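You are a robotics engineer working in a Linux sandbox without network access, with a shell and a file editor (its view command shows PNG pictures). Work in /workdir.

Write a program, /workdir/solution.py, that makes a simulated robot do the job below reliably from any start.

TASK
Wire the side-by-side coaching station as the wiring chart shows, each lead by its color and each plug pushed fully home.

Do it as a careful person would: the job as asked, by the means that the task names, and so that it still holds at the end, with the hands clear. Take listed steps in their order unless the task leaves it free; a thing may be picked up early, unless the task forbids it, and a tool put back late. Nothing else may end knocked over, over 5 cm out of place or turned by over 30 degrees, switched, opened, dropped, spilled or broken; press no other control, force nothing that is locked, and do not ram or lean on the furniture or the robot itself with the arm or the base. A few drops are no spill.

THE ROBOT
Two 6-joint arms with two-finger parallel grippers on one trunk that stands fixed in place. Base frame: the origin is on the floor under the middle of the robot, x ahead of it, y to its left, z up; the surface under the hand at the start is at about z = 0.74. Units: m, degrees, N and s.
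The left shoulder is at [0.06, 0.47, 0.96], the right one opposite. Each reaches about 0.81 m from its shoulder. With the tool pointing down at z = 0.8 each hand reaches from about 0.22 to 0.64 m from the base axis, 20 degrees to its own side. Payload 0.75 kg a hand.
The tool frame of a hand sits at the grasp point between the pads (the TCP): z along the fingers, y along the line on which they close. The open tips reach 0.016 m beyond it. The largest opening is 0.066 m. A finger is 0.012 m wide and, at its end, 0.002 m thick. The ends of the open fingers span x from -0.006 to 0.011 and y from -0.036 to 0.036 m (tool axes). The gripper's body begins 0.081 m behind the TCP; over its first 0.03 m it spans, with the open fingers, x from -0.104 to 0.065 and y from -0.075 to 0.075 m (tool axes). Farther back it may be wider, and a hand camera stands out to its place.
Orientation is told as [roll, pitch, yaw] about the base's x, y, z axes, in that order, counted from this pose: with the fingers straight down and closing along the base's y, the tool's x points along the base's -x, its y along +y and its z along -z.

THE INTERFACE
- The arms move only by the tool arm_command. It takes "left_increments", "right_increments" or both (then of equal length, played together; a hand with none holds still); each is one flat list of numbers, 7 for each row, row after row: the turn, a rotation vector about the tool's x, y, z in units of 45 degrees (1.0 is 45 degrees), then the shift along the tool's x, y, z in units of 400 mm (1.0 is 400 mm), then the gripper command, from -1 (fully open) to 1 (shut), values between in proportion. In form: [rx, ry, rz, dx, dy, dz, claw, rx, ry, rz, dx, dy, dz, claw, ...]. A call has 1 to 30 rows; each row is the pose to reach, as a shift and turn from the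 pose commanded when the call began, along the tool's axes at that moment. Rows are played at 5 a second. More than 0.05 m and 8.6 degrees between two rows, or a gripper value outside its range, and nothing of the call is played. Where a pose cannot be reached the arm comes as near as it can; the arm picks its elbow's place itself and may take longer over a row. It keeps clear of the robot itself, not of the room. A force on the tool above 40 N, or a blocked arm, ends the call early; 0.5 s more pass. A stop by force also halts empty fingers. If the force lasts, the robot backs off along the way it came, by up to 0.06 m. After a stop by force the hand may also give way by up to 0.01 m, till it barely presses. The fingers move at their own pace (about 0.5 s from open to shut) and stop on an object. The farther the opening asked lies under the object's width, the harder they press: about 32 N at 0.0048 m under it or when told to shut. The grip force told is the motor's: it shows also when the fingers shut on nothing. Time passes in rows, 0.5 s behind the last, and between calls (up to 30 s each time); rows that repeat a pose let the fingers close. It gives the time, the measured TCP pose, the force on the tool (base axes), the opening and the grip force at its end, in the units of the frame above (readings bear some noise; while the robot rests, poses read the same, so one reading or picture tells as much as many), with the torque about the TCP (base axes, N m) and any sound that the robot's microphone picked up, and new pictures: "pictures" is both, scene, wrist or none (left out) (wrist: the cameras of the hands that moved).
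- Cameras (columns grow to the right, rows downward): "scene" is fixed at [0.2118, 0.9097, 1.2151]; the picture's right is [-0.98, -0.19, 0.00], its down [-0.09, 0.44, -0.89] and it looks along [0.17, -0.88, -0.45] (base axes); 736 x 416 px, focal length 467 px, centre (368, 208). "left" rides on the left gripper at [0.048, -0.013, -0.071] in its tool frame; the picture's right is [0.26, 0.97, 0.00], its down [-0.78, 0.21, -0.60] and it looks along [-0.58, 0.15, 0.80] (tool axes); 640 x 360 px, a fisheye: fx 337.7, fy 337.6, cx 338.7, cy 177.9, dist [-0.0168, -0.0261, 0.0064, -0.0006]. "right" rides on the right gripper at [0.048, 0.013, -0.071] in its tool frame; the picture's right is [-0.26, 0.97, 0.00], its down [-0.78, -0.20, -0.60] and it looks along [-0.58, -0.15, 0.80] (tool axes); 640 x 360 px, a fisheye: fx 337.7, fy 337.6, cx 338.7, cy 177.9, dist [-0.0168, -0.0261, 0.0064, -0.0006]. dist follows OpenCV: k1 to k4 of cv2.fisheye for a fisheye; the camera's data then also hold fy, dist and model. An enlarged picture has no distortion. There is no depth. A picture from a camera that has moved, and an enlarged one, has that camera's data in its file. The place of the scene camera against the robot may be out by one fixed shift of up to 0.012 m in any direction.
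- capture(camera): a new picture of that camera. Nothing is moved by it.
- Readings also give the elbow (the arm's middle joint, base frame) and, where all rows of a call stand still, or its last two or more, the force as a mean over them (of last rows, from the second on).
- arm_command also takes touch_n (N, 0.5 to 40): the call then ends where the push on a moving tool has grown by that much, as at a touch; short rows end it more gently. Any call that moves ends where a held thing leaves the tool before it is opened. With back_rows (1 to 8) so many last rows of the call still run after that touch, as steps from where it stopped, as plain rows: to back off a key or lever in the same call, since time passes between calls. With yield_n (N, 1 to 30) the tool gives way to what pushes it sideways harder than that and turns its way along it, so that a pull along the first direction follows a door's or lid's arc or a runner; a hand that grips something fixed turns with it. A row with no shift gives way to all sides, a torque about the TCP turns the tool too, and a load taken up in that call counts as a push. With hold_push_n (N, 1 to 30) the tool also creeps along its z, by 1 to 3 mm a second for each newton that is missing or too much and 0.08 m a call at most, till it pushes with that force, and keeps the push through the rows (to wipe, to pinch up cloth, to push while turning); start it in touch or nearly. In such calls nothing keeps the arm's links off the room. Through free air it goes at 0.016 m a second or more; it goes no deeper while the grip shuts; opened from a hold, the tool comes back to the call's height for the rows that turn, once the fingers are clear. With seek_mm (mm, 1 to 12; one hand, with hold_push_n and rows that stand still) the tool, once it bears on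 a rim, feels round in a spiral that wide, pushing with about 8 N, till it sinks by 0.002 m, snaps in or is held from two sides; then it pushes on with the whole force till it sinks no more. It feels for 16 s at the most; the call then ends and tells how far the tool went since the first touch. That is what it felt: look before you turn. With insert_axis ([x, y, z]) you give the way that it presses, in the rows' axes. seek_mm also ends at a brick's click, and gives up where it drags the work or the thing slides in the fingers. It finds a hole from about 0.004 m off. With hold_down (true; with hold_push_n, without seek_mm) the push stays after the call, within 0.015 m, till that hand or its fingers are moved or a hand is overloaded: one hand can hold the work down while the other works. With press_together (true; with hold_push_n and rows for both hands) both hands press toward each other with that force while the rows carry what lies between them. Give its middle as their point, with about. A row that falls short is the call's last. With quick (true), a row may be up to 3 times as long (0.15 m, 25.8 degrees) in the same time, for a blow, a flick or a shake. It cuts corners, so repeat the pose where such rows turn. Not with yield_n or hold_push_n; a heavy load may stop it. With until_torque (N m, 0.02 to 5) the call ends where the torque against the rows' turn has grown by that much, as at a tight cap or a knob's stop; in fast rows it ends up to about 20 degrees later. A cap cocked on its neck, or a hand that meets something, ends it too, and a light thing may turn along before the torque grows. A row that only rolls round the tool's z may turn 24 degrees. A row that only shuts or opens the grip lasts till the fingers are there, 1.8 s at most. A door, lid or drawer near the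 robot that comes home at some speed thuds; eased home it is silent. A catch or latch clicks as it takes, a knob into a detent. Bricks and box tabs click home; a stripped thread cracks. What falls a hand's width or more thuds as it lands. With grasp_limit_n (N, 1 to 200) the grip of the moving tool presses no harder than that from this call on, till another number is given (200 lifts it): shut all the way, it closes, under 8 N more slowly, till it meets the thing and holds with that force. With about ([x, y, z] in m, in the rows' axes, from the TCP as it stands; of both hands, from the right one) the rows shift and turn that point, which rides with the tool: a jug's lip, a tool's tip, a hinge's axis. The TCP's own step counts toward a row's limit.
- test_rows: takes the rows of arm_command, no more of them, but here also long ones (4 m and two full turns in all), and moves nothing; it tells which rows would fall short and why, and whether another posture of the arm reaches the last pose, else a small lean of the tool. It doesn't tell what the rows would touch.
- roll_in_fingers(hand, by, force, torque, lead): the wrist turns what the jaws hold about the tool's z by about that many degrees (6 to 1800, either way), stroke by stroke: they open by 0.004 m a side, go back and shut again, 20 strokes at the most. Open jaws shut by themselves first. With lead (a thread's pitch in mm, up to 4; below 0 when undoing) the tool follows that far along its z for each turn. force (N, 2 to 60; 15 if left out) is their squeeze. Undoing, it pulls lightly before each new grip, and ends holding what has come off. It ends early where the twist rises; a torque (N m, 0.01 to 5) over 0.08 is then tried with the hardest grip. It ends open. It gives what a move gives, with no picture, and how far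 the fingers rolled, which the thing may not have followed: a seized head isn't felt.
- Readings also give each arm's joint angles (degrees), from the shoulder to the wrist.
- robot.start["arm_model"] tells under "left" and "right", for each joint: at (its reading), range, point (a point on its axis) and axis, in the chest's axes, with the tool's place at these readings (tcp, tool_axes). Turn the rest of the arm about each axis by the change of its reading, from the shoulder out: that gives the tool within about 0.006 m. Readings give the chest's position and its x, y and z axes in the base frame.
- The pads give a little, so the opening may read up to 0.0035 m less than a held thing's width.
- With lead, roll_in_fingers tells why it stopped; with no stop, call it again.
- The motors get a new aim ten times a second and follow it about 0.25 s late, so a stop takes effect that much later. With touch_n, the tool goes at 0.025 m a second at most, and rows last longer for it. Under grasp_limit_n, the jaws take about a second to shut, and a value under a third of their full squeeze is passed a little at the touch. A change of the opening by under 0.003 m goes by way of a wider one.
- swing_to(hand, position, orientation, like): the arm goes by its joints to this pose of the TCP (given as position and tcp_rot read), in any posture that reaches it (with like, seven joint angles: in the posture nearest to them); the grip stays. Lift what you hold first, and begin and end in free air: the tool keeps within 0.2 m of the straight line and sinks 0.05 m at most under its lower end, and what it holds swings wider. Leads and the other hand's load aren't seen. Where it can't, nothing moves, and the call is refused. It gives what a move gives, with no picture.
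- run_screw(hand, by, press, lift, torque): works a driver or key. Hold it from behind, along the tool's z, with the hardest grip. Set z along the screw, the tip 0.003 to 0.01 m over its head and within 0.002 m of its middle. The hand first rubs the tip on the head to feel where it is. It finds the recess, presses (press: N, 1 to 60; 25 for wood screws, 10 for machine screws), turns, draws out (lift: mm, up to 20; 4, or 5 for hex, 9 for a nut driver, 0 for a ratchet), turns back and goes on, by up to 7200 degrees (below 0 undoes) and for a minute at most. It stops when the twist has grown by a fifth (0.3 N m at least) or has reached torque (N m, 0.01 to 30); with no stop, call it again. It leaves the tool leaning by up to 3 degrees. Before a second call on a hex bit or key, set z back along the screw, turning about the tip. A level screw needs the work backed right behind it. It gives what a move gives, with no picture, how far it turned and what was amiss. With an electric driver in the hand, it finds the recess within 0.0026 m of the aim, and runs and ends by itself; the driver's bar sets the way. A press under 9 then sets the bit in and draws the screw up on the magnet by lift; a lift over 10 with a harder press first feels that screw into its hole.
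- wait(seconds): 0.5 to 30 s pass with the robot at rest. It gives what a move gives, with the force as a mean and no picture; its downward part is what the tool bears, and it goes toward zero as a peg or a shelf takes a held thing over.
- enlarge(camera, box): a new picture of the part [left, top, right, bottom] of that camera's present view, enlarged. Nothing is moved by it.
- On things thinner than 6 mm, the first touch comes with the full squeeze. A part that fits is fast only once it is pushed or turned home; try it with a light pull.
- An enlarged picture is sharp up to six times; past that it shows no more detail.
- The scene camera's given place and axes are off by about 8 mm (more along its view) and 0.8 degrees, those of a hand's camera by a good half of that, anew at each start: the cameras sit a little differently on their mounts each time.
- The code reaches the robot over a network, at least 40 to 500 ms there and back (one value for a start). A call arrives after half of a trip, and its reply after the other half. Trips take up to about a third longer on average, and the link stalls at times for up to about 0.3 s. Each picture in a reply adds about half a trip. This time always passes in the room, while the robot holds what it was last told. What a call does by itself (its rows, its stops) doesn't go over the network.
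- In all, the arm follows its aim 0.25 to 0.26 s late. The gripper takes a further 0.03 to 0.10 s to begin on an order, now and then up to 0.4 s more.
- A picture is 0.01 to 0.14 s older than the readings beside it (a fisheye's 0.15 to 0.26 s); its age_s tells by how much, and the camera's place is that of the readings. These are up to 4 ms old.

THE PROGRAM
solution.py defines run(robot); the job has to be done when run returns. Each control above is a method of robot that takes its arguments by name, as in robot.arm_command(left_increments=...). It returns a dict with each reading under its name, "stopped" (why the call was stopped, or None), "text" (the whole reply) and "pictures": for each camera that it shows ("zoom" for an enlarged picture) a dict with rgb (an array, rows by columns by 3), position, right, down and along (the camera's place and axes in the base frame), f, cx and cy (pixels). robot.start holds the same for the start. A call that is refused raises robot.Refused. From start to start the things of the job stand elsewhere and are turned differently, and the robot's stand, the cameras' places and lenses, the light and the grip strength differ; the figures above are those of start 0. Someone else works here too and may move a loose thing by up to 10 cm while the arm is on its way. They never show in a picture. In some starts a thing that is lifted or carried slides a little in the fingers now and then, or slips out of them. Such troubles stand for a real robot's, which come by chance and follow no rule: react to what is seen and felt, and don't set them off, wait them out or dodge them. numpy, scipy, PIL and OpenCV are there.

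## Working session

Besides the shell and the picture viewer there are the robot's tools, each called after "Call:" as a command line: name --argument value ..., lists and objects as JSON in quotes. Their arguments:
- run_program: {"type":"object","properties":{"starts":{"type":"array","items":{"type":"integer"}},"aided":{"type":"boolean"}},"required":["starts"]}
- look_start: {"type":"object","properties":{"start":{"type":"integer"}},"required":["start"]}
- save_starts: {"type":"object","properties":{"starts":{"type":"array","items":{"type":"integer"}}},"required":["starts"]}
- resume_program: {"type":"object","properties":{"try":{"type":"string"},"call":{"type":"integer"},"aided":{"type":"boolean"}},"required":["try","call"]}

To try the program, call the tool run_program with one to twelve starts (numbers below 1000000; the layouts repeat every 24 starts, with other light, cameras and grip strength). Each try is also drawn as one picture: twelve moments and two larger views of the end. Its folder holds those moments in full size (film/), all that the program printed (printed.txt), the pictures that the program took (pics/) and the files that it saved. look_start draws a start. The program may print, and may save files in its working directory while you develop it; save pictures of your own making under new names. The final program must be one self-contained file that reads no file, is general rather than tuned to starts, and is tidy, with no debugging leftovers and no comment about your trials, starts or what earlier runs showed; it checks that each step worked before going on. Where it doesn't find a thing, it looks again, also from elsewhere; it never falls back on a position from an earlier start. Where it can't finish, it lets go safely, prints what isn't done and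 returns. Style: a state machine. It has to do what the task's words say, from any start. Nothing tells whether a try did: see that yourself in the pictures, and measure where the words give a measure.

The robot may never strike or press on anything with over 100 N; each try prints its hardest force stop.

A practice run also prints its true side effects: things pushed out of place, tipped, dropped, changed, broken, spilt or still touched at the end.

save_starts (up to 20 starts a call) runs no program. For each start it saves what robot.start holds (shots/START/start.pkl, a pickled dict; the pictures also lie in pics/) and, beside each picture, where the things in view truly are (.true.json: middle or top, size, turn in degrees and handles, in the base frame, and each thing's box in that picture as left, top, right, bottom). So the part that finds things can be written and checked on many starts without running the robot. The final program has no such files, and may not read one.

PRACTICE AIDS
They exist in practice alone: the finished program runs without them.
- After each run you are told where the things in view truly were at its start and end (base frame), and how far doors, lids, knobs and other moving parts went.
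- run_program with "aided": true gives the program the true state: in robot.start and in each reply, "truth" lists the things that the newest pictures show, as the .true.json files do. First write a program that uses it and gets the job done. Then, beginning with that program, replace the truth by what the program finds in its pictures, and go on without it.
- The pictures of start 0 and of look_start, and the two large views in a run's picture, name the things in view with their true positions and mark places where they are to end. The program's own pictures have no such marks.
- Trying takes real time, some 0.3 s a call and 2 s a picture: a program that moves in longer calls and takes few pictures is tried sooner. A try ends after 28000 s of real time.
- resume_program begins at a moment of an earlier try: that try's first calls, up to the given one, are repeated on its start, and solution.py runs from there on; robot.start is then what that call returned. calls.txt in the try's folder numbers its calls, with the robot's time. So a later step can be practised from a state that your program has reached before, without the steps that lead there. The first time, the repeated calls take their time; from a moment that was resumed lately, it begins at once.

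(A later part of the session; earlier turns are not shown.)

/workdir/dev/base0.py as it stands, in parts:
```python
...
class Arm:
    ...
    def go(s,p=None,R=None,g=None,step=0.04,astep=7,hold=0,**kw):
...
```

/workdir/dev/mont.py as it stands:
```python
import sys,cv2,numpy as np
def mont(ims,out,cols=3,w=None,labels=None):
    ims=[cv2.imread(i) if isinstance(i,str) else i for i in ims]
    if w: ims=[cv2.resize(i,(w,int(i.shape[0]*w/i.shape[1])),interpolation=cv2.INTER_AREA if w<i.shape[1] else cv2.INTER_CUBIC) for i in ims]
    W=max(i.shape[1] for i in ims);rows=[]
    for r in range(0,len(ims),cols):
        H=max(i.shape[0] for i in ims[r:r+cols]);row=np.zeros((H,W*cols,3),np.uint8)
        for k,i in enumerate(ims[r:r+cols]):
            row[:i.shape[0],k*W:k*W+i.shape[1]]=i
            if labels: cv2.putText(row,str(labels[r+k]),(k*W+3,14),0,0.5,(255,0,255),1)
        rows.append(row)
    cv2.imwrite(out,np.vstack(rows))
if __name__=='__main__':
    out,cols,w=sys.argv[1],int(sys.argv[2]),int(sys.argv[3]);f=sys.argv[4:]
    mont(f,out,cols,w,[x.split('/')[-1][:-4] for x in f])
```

View /workdir/v/a.png

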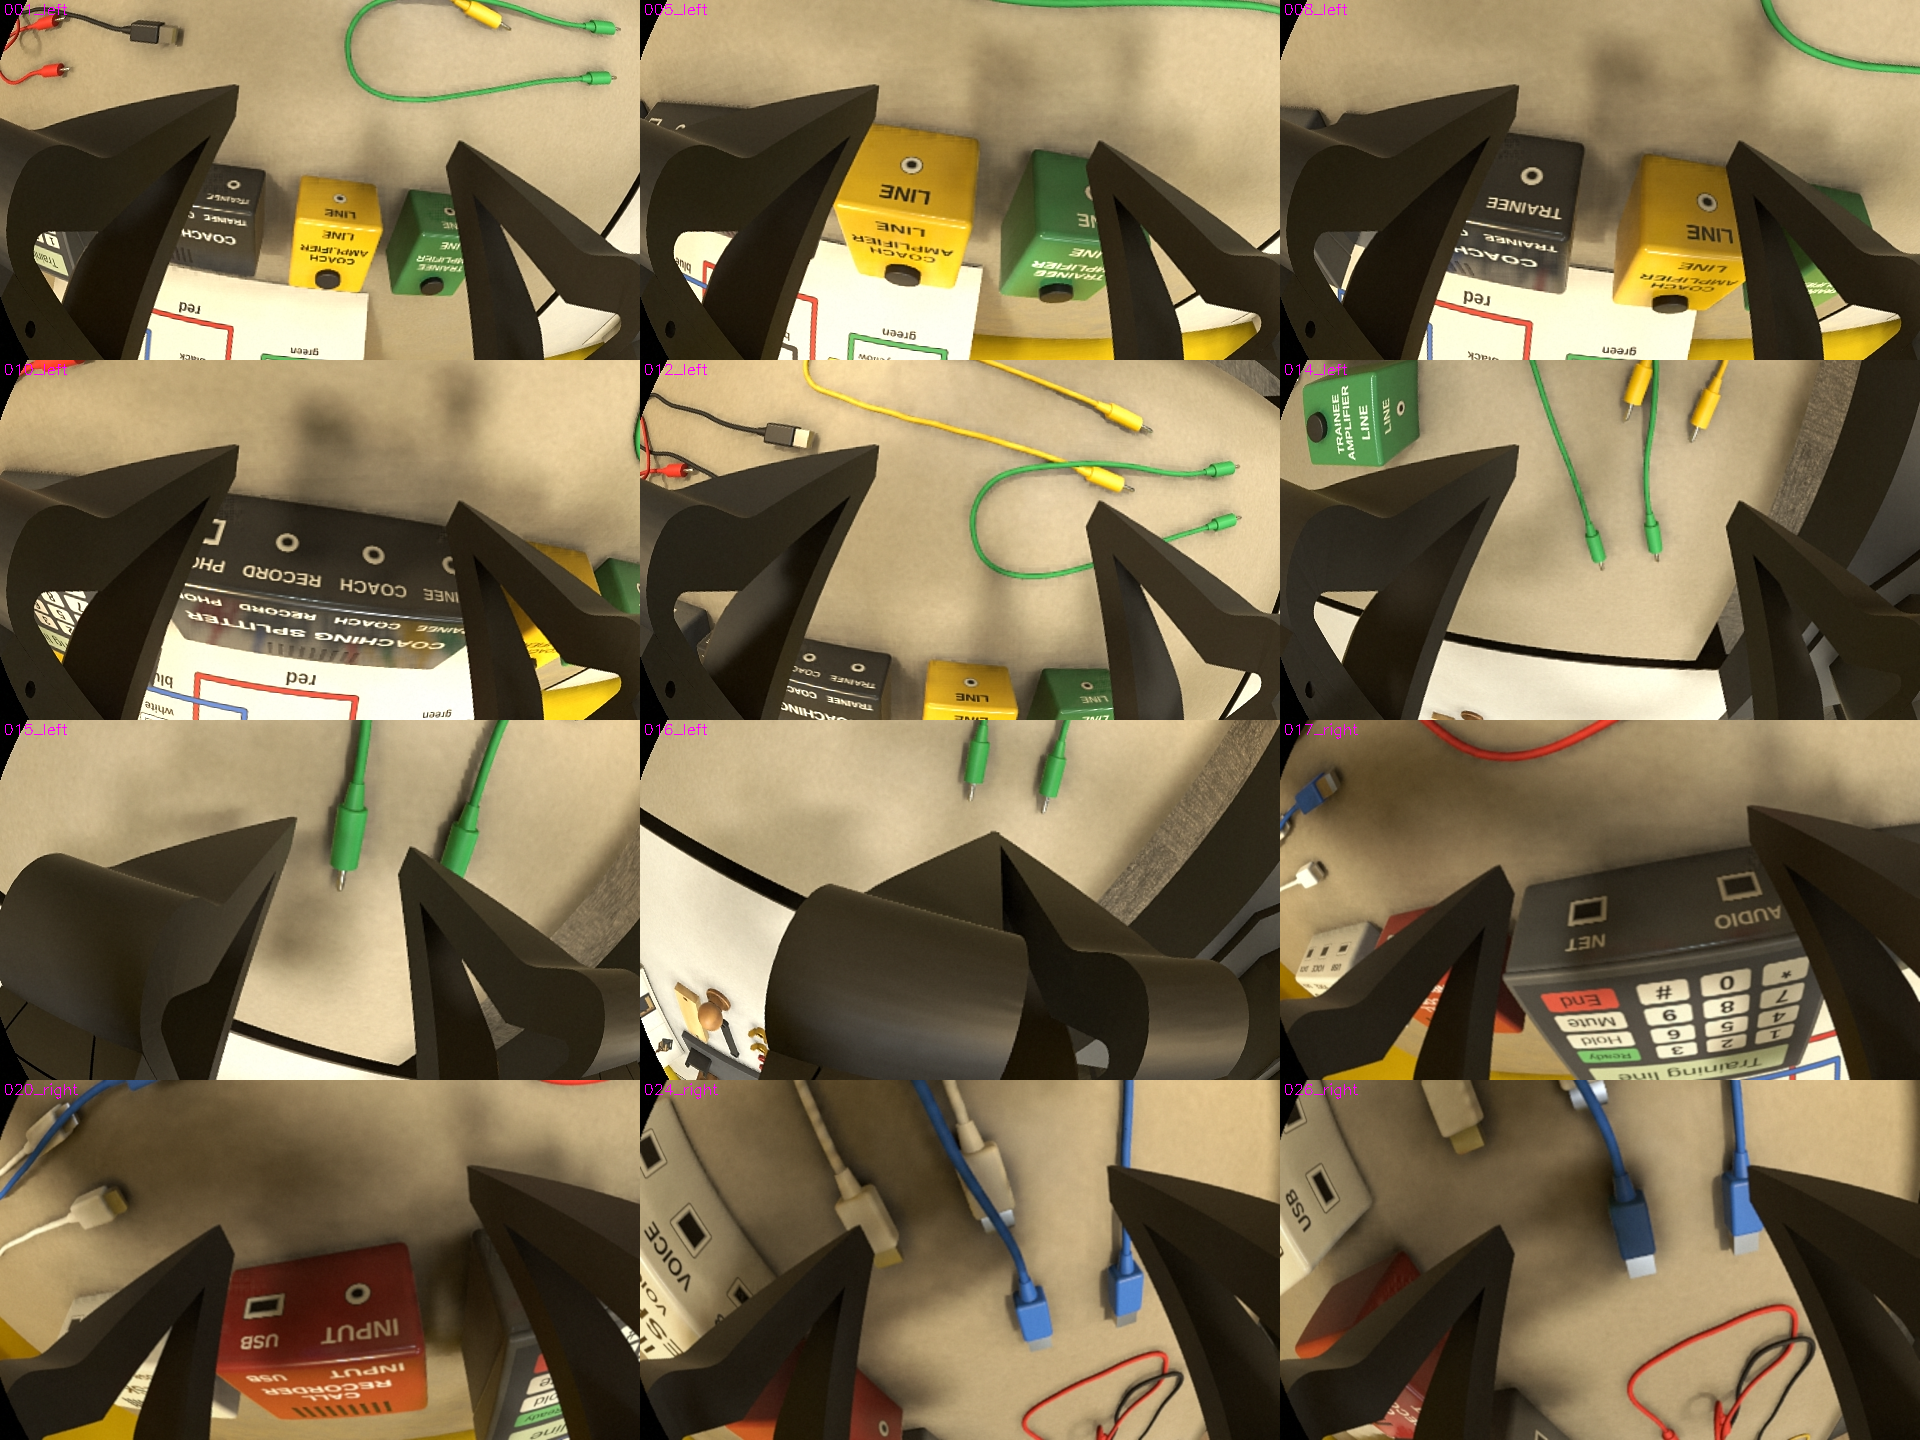

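View /workdir/v/b.png

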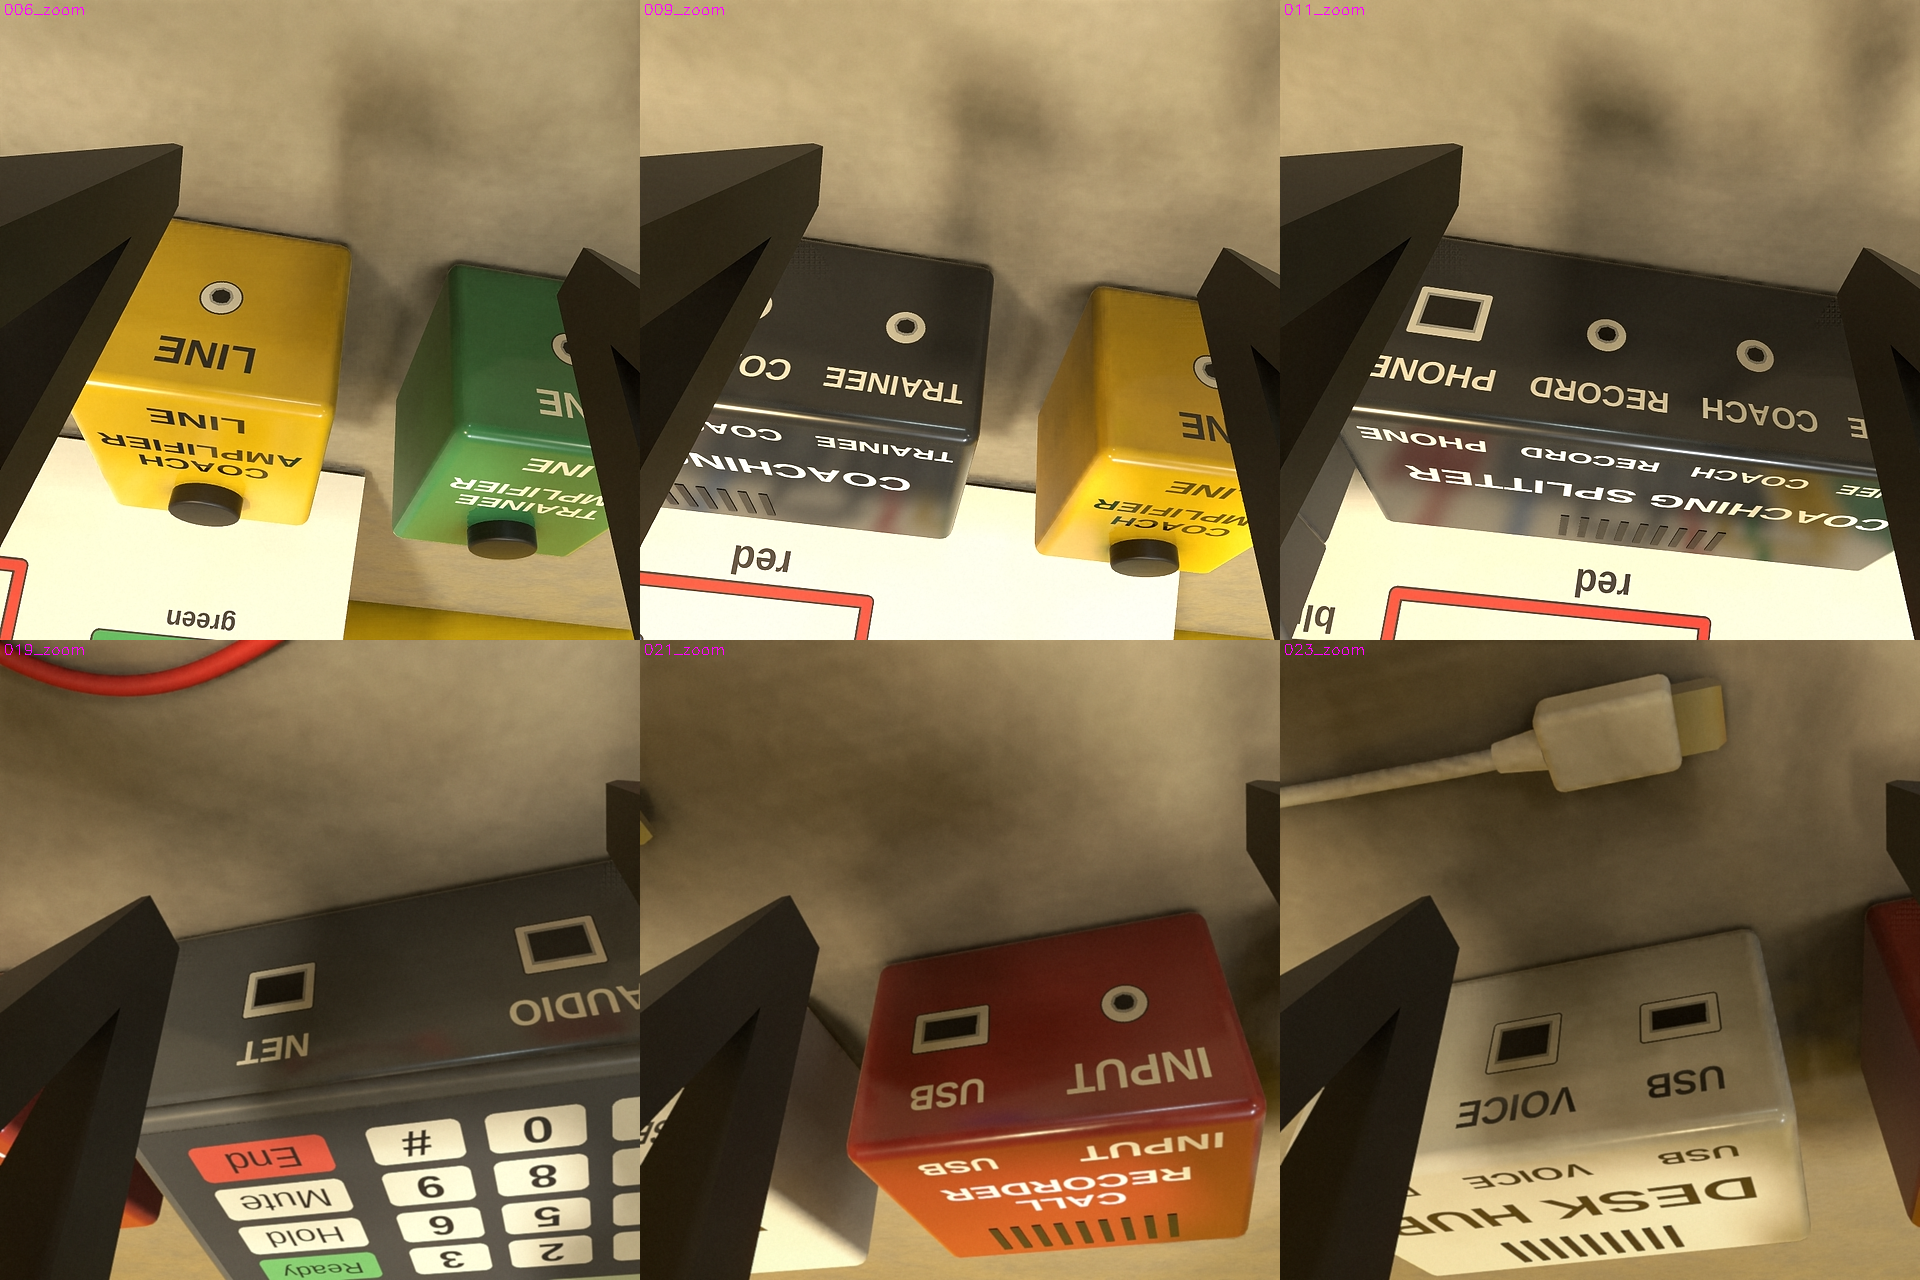

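View /workdir/v/c.png

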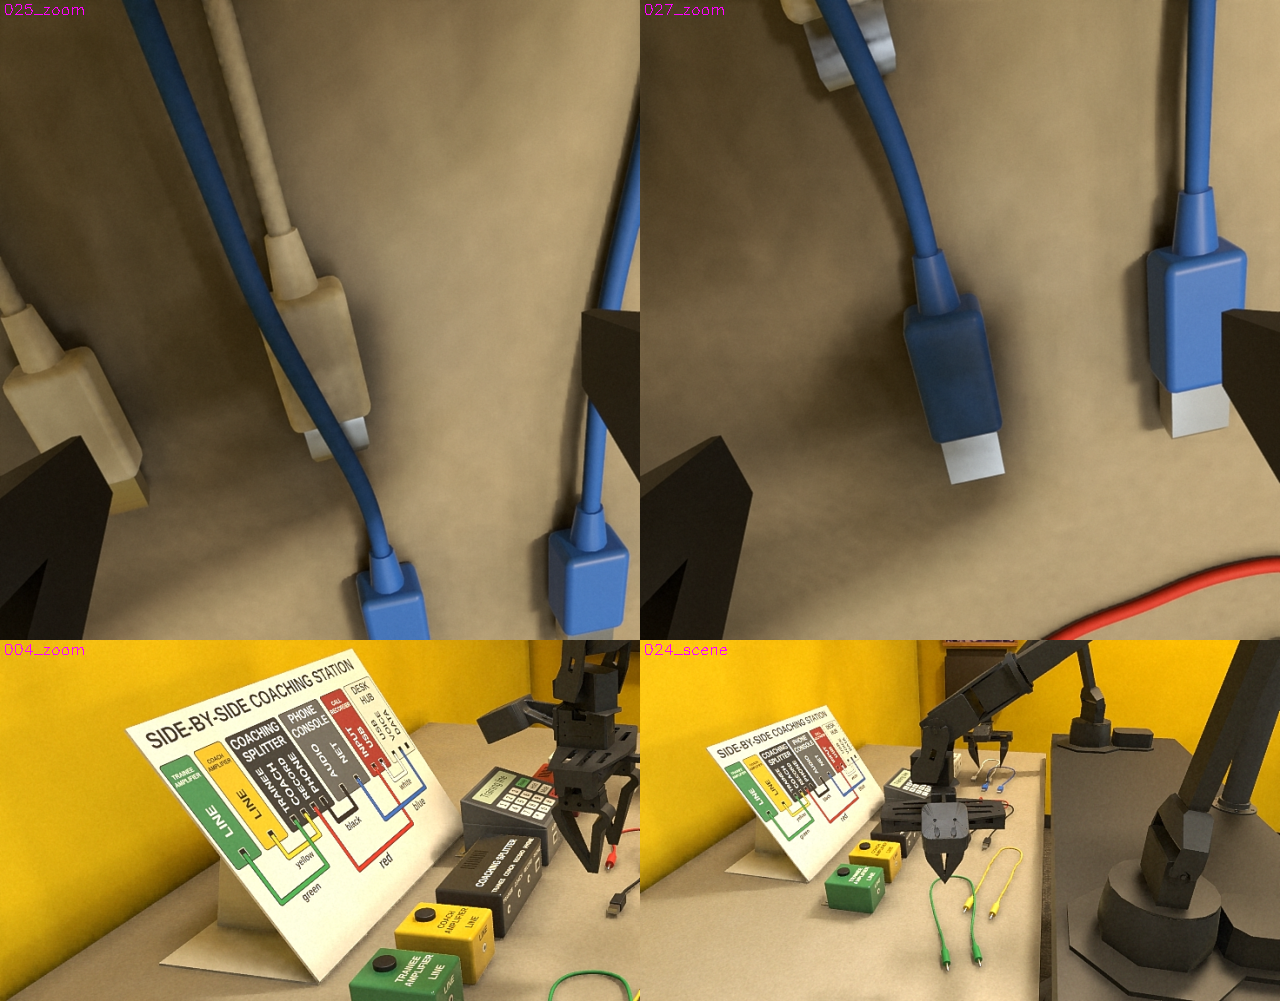

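```bash
cd /workdir; cat > dev/kin0.py <<'EOF'
import numpy as np, pickle
from scipy.spatial.transform import Rotation as Rot
from scipy.optimize import least_squares
R0=np.diag([-1.,1,-1])
def rpy(r,p,y): return Rot.from_euler('xyz',[r,p,y],degrees=True).as_matrix()@R0
d=pickle.load(open('/workdir/shots/0/start.pkl','rb'))
def fk(n,q):
    m=d['arm_model'][n];R=np.eye(3);t=np.zeros(3)
    for i in range(7):
        a=np.array(m['axis'][i]);
        if not a.any(): continue
        Ri=Rot.from_rotvec(a/np.linalg.norm(a)*np.radians(q[i]-m['at'][i])).as_matrix();p=np.array(m['point'][i])
        t=t+R@(p-Ri@p);R=R@Ri
    return R@m['tcp']+t+[0,0,0.96],R@np.array(m['tool_axes']).T
def ik(n,p,R,q0):
    def f(q):
        a,b=fk(n,q);return np.r_[(a-p)*5,Rot.from_matrix(b@R.T).as_rotvec(),q[2]]
    r=least_squares(f,q0);return r.x,r.cost
if __name__=='__main__':
  np.set_printoptions(precision=0,suppress=True,linewidth=200)
  for n,ys in (('left',(0.45,0.3,0.1,-0.05,-0.15)),('right',(0.1,-0.05,-0.2,-0.4))):
    for y in ys:
      for x in (0.45,0.58):
        q=np.array(d['arm_model'][n]['at']);out=[]
        for k in range(0,7):
            q,c=ik(n,[x,y,0.77],rpy(0,30,-30*k),q)
            if k in(3,6): out.append((q.copy(),round(c,4)))
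        print(n,x,y,*out)
EOF
python3 dev/kin0.py
```

```text
left 0.45 0.45 (array([ 17.,  34.,   0., 106., -36.,  55., -48.]), np.float64(0.0)) (array([   4.,   22.,    0.,  134., -161.,    6.,  -16.]), np.float64(0.0))
left 0.58 0.45 (array([ 13.,  53.,   0.,  68., -31.,  70., -63.]), np.float64(0.0)) (array([   3.,   36.,   -0.,  103.,   -7.,   11., -171.]), np.float64(0.0))
left 0.45 0.3 (array([ 35.,  43.,  -0.,  88., -26.,  69., -42.]), np.float64(0.0)) (array([ 30.,  26.,  -0., 124., -77.,  15., -77.]), np.float64(0.0))
left 0.58 0.3 (array([ 27.,  66.,   0.,  41., -26.,  89., -58.]), np.float64(0.0)) (array([  22.,   40.,   -0.,   94.,  -32.,   21., -130.]), np.float64(0.0))
left 0.45 0.1 (array([ 50.,  80.,  -0.,  11., -20., 111., -43.]), np.float64(0.0002)) (array([ 52.,  42.,  -0.,  89., -42.,  36., -97.]), np.float64(0.0))
left 0.58 0.1 (array([ 42.,  79.,   0.,  11., -23.,  95., -51.]), np.float64(0.0582)) (array([  41.,   58.,   -0.,   56.,  -28.,   46., -123.]), np.float64(0.0))
left 0.45 -0.05 (array([ 58.,  79.,   0.,  11., -17.,  97., -36.]), np.float64(0.1047)) (array([  61.,   70.,   -0.,   32.,  -29.,   65., -110.]), np.float64(0.0))
left 0.58 -0.05 (array([ 50.,  79.,  -0.,  11., -20.,  83., -44.]), np.float64(0.2641)) (array([  51.,   81.,    0.,   11.,  -24.,   60., -124.]), np.float64(0.0271))
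left 0.45 -0.15 (array([ 62.,  79.,  -0.,  11., -15.,  85., -32.]), np.float64(0.2924)) (array([  64.,   81.,    0.,   11.,  -28.,   64., -111.]), np.float64(0.0413))
left 0.58 -0.15 (array([ 54.,  79.,  -0.,  11., -19.,  73., -39.]), np.float64(0.5102)) (array([  55.,   82.,    0.,   11.,  -26.,   51., -120.]), np.float64(0.1455))
right 0.45 0.1 (array([ 50.,  80.,   0.,  11.,  21.,  65., 136.]), np.float64(0.0002)) (array([ 63.,  81.,   0.,  11., -27.,  70., 247.]), np.float64(0.0075))
right 0.58 0.1 (array([ 43.,  82.,  -0.,  11.,  23.,  54., 127.]), np.float64(0.0641)) (array([ 53.,  82.,  -0.,  11., -25.,  56., 238.]), np.float64(0.0729))
right 0.45 -0.05 (array([ 39.,  47.,   0.,  78.,  37.,  40., 104.]), np.float64(0.0)) (array([ 55.,  48.,   0.,  76., -37.,  43., 260.]), np.float64(0.0))
right 0.58 -0.05 (array([ 32.,  80.,   0.,  11.,  26.,  73., 117.]), np.float64(0.0002)) (array([ 45.,  92.,  -0., -11., -21.,  78., 225.]), np.float64(0.0))
right 0.45 -0.2 (array([ 24.,  36.,  -0., 102.,  47.,  39.,  77.]), np.float64(0.0)) (array([ 43.,  33.,  -0., 109., 125., -25.,  91.]), np.float64(0.0))
right 0.58 -0.2 (array([18., 55.,  0., 62., 34., 58., 91.]), np.float64(0.0)) (array([ 33.,  47.,   0.,  80., -32.,  31., 237.]), np.float64(0.0))
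right 0.45 -0.4 (array([ -4.,  32.,   0., 111.,  42.,  48.,  54.]), np.float64(0.0)) (array([ 14.,  23.,  -0., 132.,  59.,  -8., 133.]), np.float64(0.0))
right 0.58 -0.4 (array([ -3., 111.,  -0., -50.,  34., 117., 103.]), np.float64(0.0)) (array([  9., 126.,  -0., -79.,  -5., 104., 187.]), np.float64(0.0))
```

View /workdir/runs/004_start0/pics/003_zoom.png

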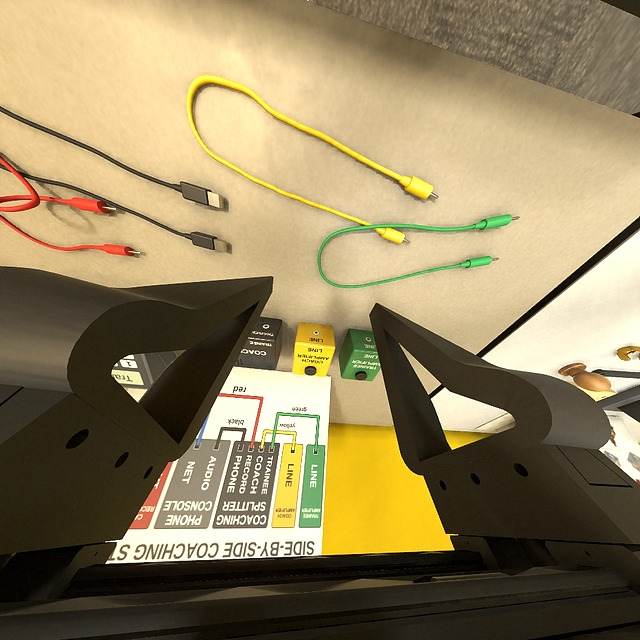

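```bash
cd /workdir; cat dev/base0.py > solution.py; cat >> solution.py <<'EOF'
def run(robot):
    L=Arm(robot,'left');R=Arm(robot,'right')
    th=robot.start['truth'];print(type(th), str(th)[:600])
    dx=0.1 if robot.start['left_position'][0]<0.35 else 0
    R.go([0.3,-0.4,1.0],rpy(0,0,0))
    for y in (0.42,0.3,0.18,0.06):
        L.go([0.33+dx,y,0.90],rpy(0,-15,0),hold=1)
        robot.enlarge(camera='left',box=[170,0,530,330])
    for y in (0.06,0.16,0.26,0.36):
        L.go([0.38+dx,y,0.81],rpy(0,-35,0),hold=1)
        robot.enlarge(camera='left',box=[200,0,500,300])
    L.go([0.3,0.4,1.0],rpy(0,0,0))
    for y in (-0.38,-0.26,-0.14,-0.02):
        R.go([0.33+dx,y,0.90],rpy(0,-15,0),hold=1)
        robot.enlarge(camera='right',box=[150,0,510,330])
    for y in (-0.02,-0.12,-0.22,-0.32):
        R.go([0.38+dx,y,0.82],rpy(0,-35,0),hold=1)
        robot.enlarge(camera='right',box=[180,0,480,300])
    print(time.time())
EOF
```

```text
(no output)
```

Call:
run_program --starts '[0,17,21]' --aided true

```text
start 0: the program ran to its end; ended at 38 s after 34 calls; force stops 0; side effects: none; picture: runs/005_start0/film.png
truly, at the start (base frame, m): green lead middle [0.347, 0.335, 0.745]; green plug middle [0.285, 0.452, 0.746], turned 20.0 degrees; green plug middle [0.33, 0.469, 0.746], turned 20.0 degrees; black lead middle [0.317, -0.029, 0.743]; black plug middle [0.319, 0.103, 0.746], turned -6.0 degrees; black plug middle [0.367, 0.098, 0.746], turned -6.0 degrees; white lead middle [0.388, -0.444, 0.742]; white plug middle [0.37, -0.313, 0.745], turned -3.0 degrees; white plug middle [0.418, -0.315, 0.745], turned -3.0 degrees; yellow lead middle [0.276, 0.208, 0.743]; yellow plug middle [0.273, 0.343, 0.746], turned -9.0 degrees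; yellow plug middle [0.32, 0.335, 0.746], turned -9.0 degrees; red lead middle [0.353, -0.101, 0.749]; red plug middle [0.35, -0.021, 0.746], turned 2.0 degrees; red plug middle [0.398, -0.019, 0.746], turned 2.0 degrees; blue lead middle [0.338, -0.366, 0.746]
truly, at the end (base frame, m): green lead middle [0.347, 0.335, 0.745]; green plug middle [0.285, 0.452, 0.746], turned 20.0 degrees; green plug middle [0.33, 0.469, 0.746], turned 20.0 degrees; black lead middle [0.317, -0.029, 0.743]; black plug middle [0.319, 0.103, 0.746], turned -6.0 degrees; black plug middle [0.367, 0.098, 0.746], turned -6.0 degrees; white lead middle [0.388, -0.444, 0.742]; white plug middle [0.37, -0.313, 0.745], turned -3.0 degrees; white plug middle [0.418, -0.315, 0.745], turned -3.0 degrees; yellow lead middle [0.276, 0.208, 0.743]; yellow plug middle [0.273, 0.343, 0.746], turned -9.0 degrees; yellow plug middle [0.32, 0.335, 0.746], turned -9.0 degrees; red lead middle [0.353, -0.101, 0.749]; red plug middle [0.35, -0.021, 0.746], turned 2.0 degrees; red plug middle [0.398, -0.019, 0.746], turned 2.0 degrees; blue lead middle [0.338, -0.366, 0.746]
e': [0.33, 0.469, 0.746], 'size': [0.012, 0.012, 0.05], 'yaw': 20.0, 'tilt': 90, 'foot_top_z': [0.74, 0.752]}, {'name': 'black lead', 'centre': [0.317, -0.029, 0.743], 'corners': [[0.315, -0.123, 0.745], [0.364, 0.076, 0.746], [0.317, 0.08, 0.746], [0.2
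right t 1.7 n 5 cmd [ 300. -400. 1000.] err [ 1.9  4.6 -2.1] [0.1 0.6 0.2] F [3.1, 1.1, 1.7] gap 0.066 0.1 None real 1.7
left t 4.1 n 7 cmd [330. 420. 900.] err [-3.3 -2.7 -1. ] [-0.4  0.4 -0.1] F [2.9, -1.4, -0.6] gap 0.066 0.1 None real 2.1
left t 6.2 n 3 cmd [330. 300. 900.] err [-4.4 -1.1  3.2] [-0.5 -0.4  0.1] F [-1.7, 2.6, -0.9] gap 0.066 0.1 None real 1.1
left t 8.3 n 3 cmd [330. 180. 900.] err [-1.2  2.8  2.1] [-0.2 -0.4  0. ] F [-1.9, 2.3, -0.4] gap 0.066 0.1 None real 1.7
left t 10.4 n 3 cmd [330.  60. 900.] err [2.2 3.8 4.2] [ 0.1 -0.6 -0.2] F [-0.7, 3.6, -0.2] gap 0.066 0.1 None real 1.7
left t 12.4 n 3 cmd [380.  60. 810.] err [ 1.3 -2.   5.9] [-0.6 -0.4  0.3] F [0.7, -0.5, 1.0] gap 0.066 0.2 None real 1.4
left t 14.4 n 3 cmd [380. 160. 810.] err [ 0.4 -0.7 -8.5] [ 1.   0.5 -0. ] F [1.1, -3.0, -1.5] gap 0.066 0.1 None real 1.8
left t 16.5 n 3 cmd [380. 260. 810.] err [ 0.6 -1.2 -3.4] [ 0.4  0.4 -0. ] F [1.6, -2.1, -2.3] gap 0.066 0.0 None real 1.4
left t 18.5 n 3 cmd [380. 360. 810.] err [ 0.8 -1.7 -2.5] [-0.2  0.4 -0.2] F [2.6, -3.1, -2.5] gap 0.066 0.0 None real 1.3
left t 21.4 n 6 cmd [ 300.  400. 1000.] err [-1.6 -1.6 -5.9] [-0.   0.7  0.1] F [0.0, -0.1, -1.9] gap 0.066 0.0 None real 2.5
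right t 23.0 n 3 cmd [ 330. -380.  900.] err [2.7 3.3 6.8] [ 0.9 -0.5 -0.1] F [0.2, -0.1, 2.6] gap 0.066 0.0 None real 1.5
right t 25.0 n 3 cmd [ 330. -260.  900.] err [ 0.8 -2.   4.3] [ 0.5 -0.1 -0.1] F [-2.0, -2.9, 0.1] gap 0.066 0.0 None real 1.8
right t 27.1 n 3 cmd [ 330. -140.  900.] err [-1.  -2.2  4.2] [ 0.3 -0.1 -0. ] F [-2.9, -4.8, -0.4] gap 0.066 0.1 None real 1.3
right t 29.2 n 3 cmd [330. -20. 900.] err [-1.7  0.3  1.8] [ 0.  -0.3  0.1] F [-1.7, -5.1, -0.8] gap 0.066 0.2 None real 1.5
right t 31.2 n 3 cmd [380. -20. 820.] err [2.1 5.  5.9] [ 0.6 -0.2 -0.3] F [-0.1, 1.0, 1.6] gap 0.066 0.0 None real 1.6
right t 33.3 n 3 cmd [ 380. -120.  820.] err [ -0.7   0.6 -10.2] [-1.1  0.6  0.1] F [1.5, 4.7, -2.3] gap 0.066 0.1 None real 1.3
right t 35.5 n 3 cmd [ 380. -220.  820.] err [-1.1  2.  -5.1] [-0.6  0.6  0.1] F [2.1, 1.7, -2.1] gap 0.066 0.1 None real 1.4
right t 37.5 n 3 cmd [ 380. -320.  820.] err [-0.3  2.7 -3.9] [-0.3  0.5  0.1] F [3.1, 2.4, -1.6] gap 0.066 0.0 None real 1.0
1797978067.982735

start 17: the program ran to its end; ended at 35 s after 34 calls; force stops 0; side effects: none; picture: runs/005_start17/film.png
truly, at the start (base frame, m): green lead middle [0.438, 0.203, 0.743]; green plug middle [0.346, 0.302, 0.746], turned 33.0 degrees; green plug middle [0.386, 0.328, 0.746], turned 33.0 degrees; black lead middle [0.36, -0.059, 0.758]; black plug middle [0.371, 0.008, 0.746], turned 7.0 degrees; black plug middle [0.419, 0.013, 0.746], turned 7.0 degrees; white lead middle [0.324, -0.256, 0.742]; white plug middle [0.336, -0.124, 0.745], turned -16.0 degrees; white plug middle [0.382, -0.137, 0.745], turned -16.0 degrees; yellow lead middle [0.511, 0.383, 0.743]; yellow plug middle [0.559, 0.504, 0.746], turned -24.0 degrees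; yellow plug middle [0.602, 0.484, 0.746], turned -24.0 degrees; red lead middle [0.449, -0.061, 0.743]; red plug middle [0.484, 0.071, 0.746], turned -30.0 degrees; red plug middle [0.526, 0.047, 0.746], turned -30.0 degrees; blue lead middle [0.459, -0.348, 0.743]
truly, at the end (base frame, m): green lead middle [0.438, 0.203, 0.743]; green plug middle [0.346, 0.302, 0.746], turned 33.0 degrees; green plug middle [0.386, 0.328, 0.746], turned 33.0 degrees; black lead middle [0.36, -0.059, 0.758]; black plug middle [0.371, 0.008, 0.746], turned 7.0 degrees; black plug middle [0.419, 0.013, 0.746], turned 7.0 degrees; white lead middle [0.324, -0.256, 0.742]; white plug middle [0.336, -0.124, 0.745], turned -16.0 degrees; white plug middle [0.382, -0.137, 0.745], turned -16.0 degrees; yellow lead middle [0.511, 0.383, 0.743]; yellow plug middle [0.559, 0.504, 0.746], turned -24.0 degrees; red lead middle [0.449, -0.061, 0.743]; red plug middle [0.484, 0.071, 0.746], turned -30.0 degrees; red plug middle [0.526, 0.047, 0.746], turned -30.0 degrees; blue lead middle [0.459, -0.348, 0.743]; blue plug middle [0.484, -0.216, 0.746], turned -21.0 degrees
746], 'size': [0.012, 0.012, 0.05], 'yaw': 33.0, 'tilt': 90, 'foot_top_z': [0.74, 0.752]}, {'name': 'black lead', 'centre': [0.36, -0.059, 0.758], 'corners': [[0.334, -0.1, 0.742], [0.422, -0.028, 0.745], [0.422, -0.009, 0.747], [
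right t 2.3 n 8 cmd [ 300. -400. 1000.] err [ 0.8  2.9 -1.1] [0.3 1.  0.1] F [3.6, 0.8, 1.6] gap 0.0659 0.0 None real 1.8
left t 4.8 n 8 cmd [430. 420. 900.] err [ 1.3 -2.2  6.7] [-1.  -0.5 -0.3] F [1.4, 0.3, 0.8] gap 0.0659 0.1 None real 2.2
left t 6.7 n 3 cmd [430. 300. 900.] err [-3.2 -0.7  1.5] [-0.7 -0.   0.2] F [-3.2, 2.1, -1.6] gap 0.0659 0.0 None real 1.8
left t 8.4 n 3 cmd [430. 180. 900.] err [-1.8  1.1  2.2] [-0.5  0.1  0.2] F [-2.7, 2.6, -0.3] gap 0.0659 0.0 None real 1.1
left t 10.2 n 3 cmd [430.  60. 900.] err [0.7 2.5 0.2] [-0.2  0.1  0.1] F [-4.1, 5.2, -1.0] gap 0.0659 0.0 None real 1.2
left t 12.0 n 3 cmd [480.  60. 810.] err [ 3.8 -0.3  8.6] [-0.8 -0.4  0.3] F [0.5, -1.3, 1.4] gap 0.0659 0.1 None real 1.0
left t 13.8 n 3 cmd [480. 160. 810.] err [ -3.4  -0.4 -14.9] [ 0.8  1.  -0. ] F [2.6, -4.3, -2.6] gap 0.0659 0.1 None real 1.0
left t 15.6 n 3 cmd [480. 260. 810.] err [ -2.3  -0.6 -10.2] [ 0.3  1.  -0.1] F [3.6, -3.0, -1.8] gap 0.0659 0.0 None real 1.4
left t 17.4 n 3 cmd [480. 360. 810.] err [-3.1 -2.8 -9.6] [-0.2  1.1 -0. ] F [4.4, -2.3, -2.9] gap 0.0659 0.0 None real 1.6
left t 20.0 n 7 cmd [ 300.  400. 1000.] err [ 0.2 -0.6 -8.3] [ 0.   0.9 -0.3] F [0.5, -0.4, -2.4] gap 0.0659 0.0 None real 1.6
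right t 21.9 n 5 cmd [ 430. -380.  900.] err [-4.9  0.   0.4] [ 1.   0.5 -0. ] F [-4.1, -1.4, 0.0] gap 0.0659 0.0 None real 1.4
right t 23.7 n 3 cmd [ 430. -260.  900.] err [-3.7  0.2  0.4] [ 0.9  0.1 -0.3] F [-2.8, -2.5, -0.2] gap 0.0659 0.0 None real 1.3
right t 25.5 n 3 cmd [ 430. -140.  900.] err [-0.3 -0.2  1.4] [0.5 0.2 0.1] F [-3.4, -4.2, -1.6] gap 0.0659 0.0 None real 1.6
right t 27.3 n 3 cmd [430. -20. 900.] err [-0.8  0.8  3.3] [0.3 0.2 0.2] F [-4.8, -6.6, -0.9] gap 0.0659 0.1 None real 1.2
right t 29.0 n 3 cmd [480. -20. 820.] err [1.8 3.  9. ] [ 0.8 -0.  -0.4] F [1.2, 0.8, 1.5] gap 0.0659 0.1 None real 1.2
right t 30.8 n 3 cmd [ 480. -120.  820.] err [ -4.   -1.7 -15. ] [-1.   1.3 -0.1] F [3.4, 3.9, -2.1] gap 0.0659 0.1 None real 1.2
right t 32.5 n 3 cmd [ 480. -220.  820.] err [ -2.7   0.3 -10.6] [-0.5  1.3 -0. ] F [2.7, 3.2, -2.7] gap 0.0659 0.0 None real 1.0
right t 34.5 n 3 cmd [ 480. -320.  820.] err [-1.3  2.7 -9.8] [ 0.1  1.3 -0. ] F [4.1, 2.6, -2.1] gap 0.0659 0.0 None real 1.1
1797978063.691172

start 21: the program ran to its end; ended at 35 s after 34 calls; force stops 1, the hardest at 44 N; side effects: none; picture: runs/005_start21/film.png
truly, at the start (base frame, m): green lead middle [0.257, 0.301, 0.743]; green plug middle [0.184, 0.415, 0.746], turned 22.0 degrees; green plug middle [0.228, 0.433, 0.746], turned 22.0 degrees; black lead middle [0.32, -0.031, 0.743]; black plug middle [0.223, 0.062, 0.746], turned 36.0 degrees; black plug middle [0.262, 0.09, 0.746], turned 36.0 degrees; white lead middle [0.251, -0.332, 0.742]; white plug middle [0.206, -0.207, 0.745], turned 9.0 degrees; white plug middle [0.253, -0.199, 0.745], turned 10.0 degrees; yellow lead middle [0.397, 0.363, 0.743]; yellow plug middle [0.362, 0.492, 0.746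], turned 8.0 degrees; yellow plug middle [0.409, 0.499, 0.746], turned 8.0 degrees; red lead middle [0.384, -0.05, 0.744]; red plug middle [0.337, 0.073, 0.746], turned 15.0 degrees; red plug middle [0.383, 0.086, 0.746], turned 15.0 degrees; blue lead middle [0.32, -0.304, 0.743]
truly, at the end (base frame, m): green lead middle [0.257, 0.301, 0.743]; green plug middle [0.184, 0.415, 0.746], turned 22.0 degrees; green plug middle [0.228, 0.433, 0.746], turned 22.0 degrees; black lead middle [0.32, -0.031, 0.743]; black plug middle [0.223, 0.062, 0.746], turned 36.0 degrees; black plug middle [0.262, 0.09, 0.746], turned 36.0 degrees; white lead middle [0.251, -0.332, 0.742]; white plug middle [0.206, -0.207, 0.745], turned 9.0 degrees; white plug middle [0.253, -0.199, 0.745], turned 10.0 degrees; yellow lead middle [0.397, 0.363, 0.743]; yellow plug middle [0.362, 0.492, 0.746], turned 8.0 degrees; yellow plug middle [0.409, 0.499, 0.746], turned 8.0 degrees; red lead middle [0.384, -0.05, 0.744]; red plug middle [0.337, 0.073, 0.746], turned 15.0 degrees; red plug middle [0.383, 0.086, 0.746], turned 15.0 degrees; blue lead middle [0.32, -0.304, 0.743]
5, 0.742], [0.389, -0.093, 0.742], [0.275, 0.072, 0.746], [
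right t 2.3 n 8 cmd [ 300. -400. 1000.] err [-0.1  1.5 -2.5] [ 0.3  0.9 -0.1] F [4.8, 1.3, 1.4] gap 0.0661 0.0 None real 1.4
left t 5.0 n 9 cmd [430. 420. 900.] err [ 0.8 -3.   4.9] [-0.7 -0.7  0.1] F [0.4, -0.9, 1.2] gap 0.0661 0.0 None real 1.6
left t 6.8 n 3 cmd [430. 300. 900.] err [-0.1  1.6  2.8] [-0.5 -0.2  0.2] F [-3.7, 1.5, -0.3] gap 0.0661 0.2 None real 2.1
left t 8.6 n 3 cmd [430. 180. 900.] err [-0.   0.8  2.1] [-0.3 -0.2  0.1] F [-3.0, 3.3, 0.4] gap 0.0661 0.2 None real 1.0
left t 10.4 n 3 cmd [430.  60. 900.] err [0.5 3.4 2. ] [-0.1 -0.2  0.1] F [-2.7, 5.3, -0.6] gap 0.0661 0.0 None real 1.4
left t 12.2 n 3 cmd [480.  60. 810.] err [-0.8 -3.9 20.9] [-0.2 -0.5 -0.5] F [-17.8, 13.1, 18.6] gap 0.0637 0.0 None real 1.5
left t 14.0 n 3 cmd [480. 160. 810.] err [ -4.6 -23.4  10.5] [-1.9 -0.9 -2.1] F [-3.1, -12.6, 9.3] gap 0.0644 0.1 None real 1.1
left t 15.8 n 3 cmd [480. 260. 810.] err [ -1.4 -21.3   4.6] [-1.5 -0.5 -2.1] F [2.1, -13.7, 5.1] gap 0.064 0.2 None real 1.0
left t 17.4 n 3 cmd [480. 360. 810.] err [ -8.9 -79.9  10.6] [-3.4 -1.  -5.7] F [-7.0, -8.8, 10.5] gap 0.0637 0.1 stopped in row 3 (left hand): the force on the tool passed its limit at 44 N (the readings are from after the stop); the commanded pose is now the measured one real 1.3
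left t 19.8 n 7 cmd [ 300.  400. 1000.] err [ -6.7 -82.9  -3.9] [-1.7 -1.1 -8.7] F [0.0, -0.4, -1.4] gap 0.0661 0.1 None real 2.4
right t 21.7 n 5 cmd [ 430. -380.  900.] err [-6.   0.3 -4.1] [0.6 1.4 0. ] F [-3.2, -1.7, 1.1] gap 0.0661 0.1 None real 1.2
right t 23.6 n 3 cmd [ 430. -260.  900.] err [-1.1 -2.9 -4.6] [ 0.6  0.9 -0.2] F [-3.3, -3.2, -0.8] gap 0.0661 0.0 None real 1.0
right t 25.4 n 3 cmd [ 430. -140.  900.] err [-2.  -4.4 -2.7] [ 0.4  1.  -0.2] F [-3.6, -3.6, -0.2] gap 0.0661 0.1 None real 1.3
right t 27.2 n 3 cmd [430. -20. 900.] err [ 1.3 -3.6 -5.2] [-0.1  1.  -0.3] F [-5.3, -6.9, -0.4] gap 0.0661 0.0 None real 1.5
right t 29.0 n 3 cmd [480. -20. 820.] err [-2.8  0.  10.2] [-0.3  0.5  0.3] F [-14.6, -13.1, 18.4] gap 0.0633 0.1 None real 1.3
right t 30.8 n 3 cmd [ 480. -120.  820.] err [-12.6  27.3   6. ] [ 2.4 -0.1  2.3] F [-1.7, 14.9, 9.5] gap 0.0661 0.3 None real 1.1
right t 32.6 n 3 cmd [ 480. -220.  820.] err [-5.3 15.6 -4.3] [1.1 0.6 1.2] F [1.7, 8.1, 2.3] gap 0.0661 0.4 None real 1.4
right t 34.4 n 3 cmd [ 480. -320.  820.] err [-1.8 15.5 -4.2] [1.1 0.5 1.1] F [-2.8, 9.0, 7.1] gap 0.0661 0.0 None real 1.6
1797978066.6545773
```

```bash
cd /workdir; python3 dev/mont.py v/a.png 4 480 runs/005_start17/pics/*zoom.png; python3 - <<'EOF'
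import json,glob
for f in sorted(glob.glob('runs/005_start17/pics/*zoom.json'))[::4]: print(open(f).read())
EOF
```

```text
{"position": [0.366, 0.4072, 0.9623], "right": [-0.2439, 0.9661, -0.085], "down": [0.5887, 0.2171, 0.7786], "along": [0.7706, 0.1399, -0.6217], "f": 469.7, "cx": 293.6, "cy": 348.7, "age_s": 0.204}
{"position": [0.4034, 0.0477, 0.8485], "right": [-0.2133, 0.9634, -0.1619], "down": [0.2843, 0.2197, 0.9333], "along": [0.9347, 0.1531, -0.3207], "f": 589.7, "cx": 291.0, "cy": 389.1, "age_s": 0.224}
{"position": [0.3605, -0.3676, 0.9572], "right": [0.2489, 0.9652, 0.0802], "down": [0.6006, -0.2188, 0.769], "along": [0.7599, -0.1432, -0.6341], "f": 470.3, "cx": 340.0, "cy": 348.4, "age_s": 0.179}
{"position": [0.4015, -0.0042, 0.8594], "right": [0.2142, 0.9634, 0.1607], "down": [0.2901, -0.2199, 0.9314], "along": [0.9327, -0.1529, -0.3266], "f": 590.5, "cx": 342.0, "cy": 389.0, "age_s": 0.165}
```

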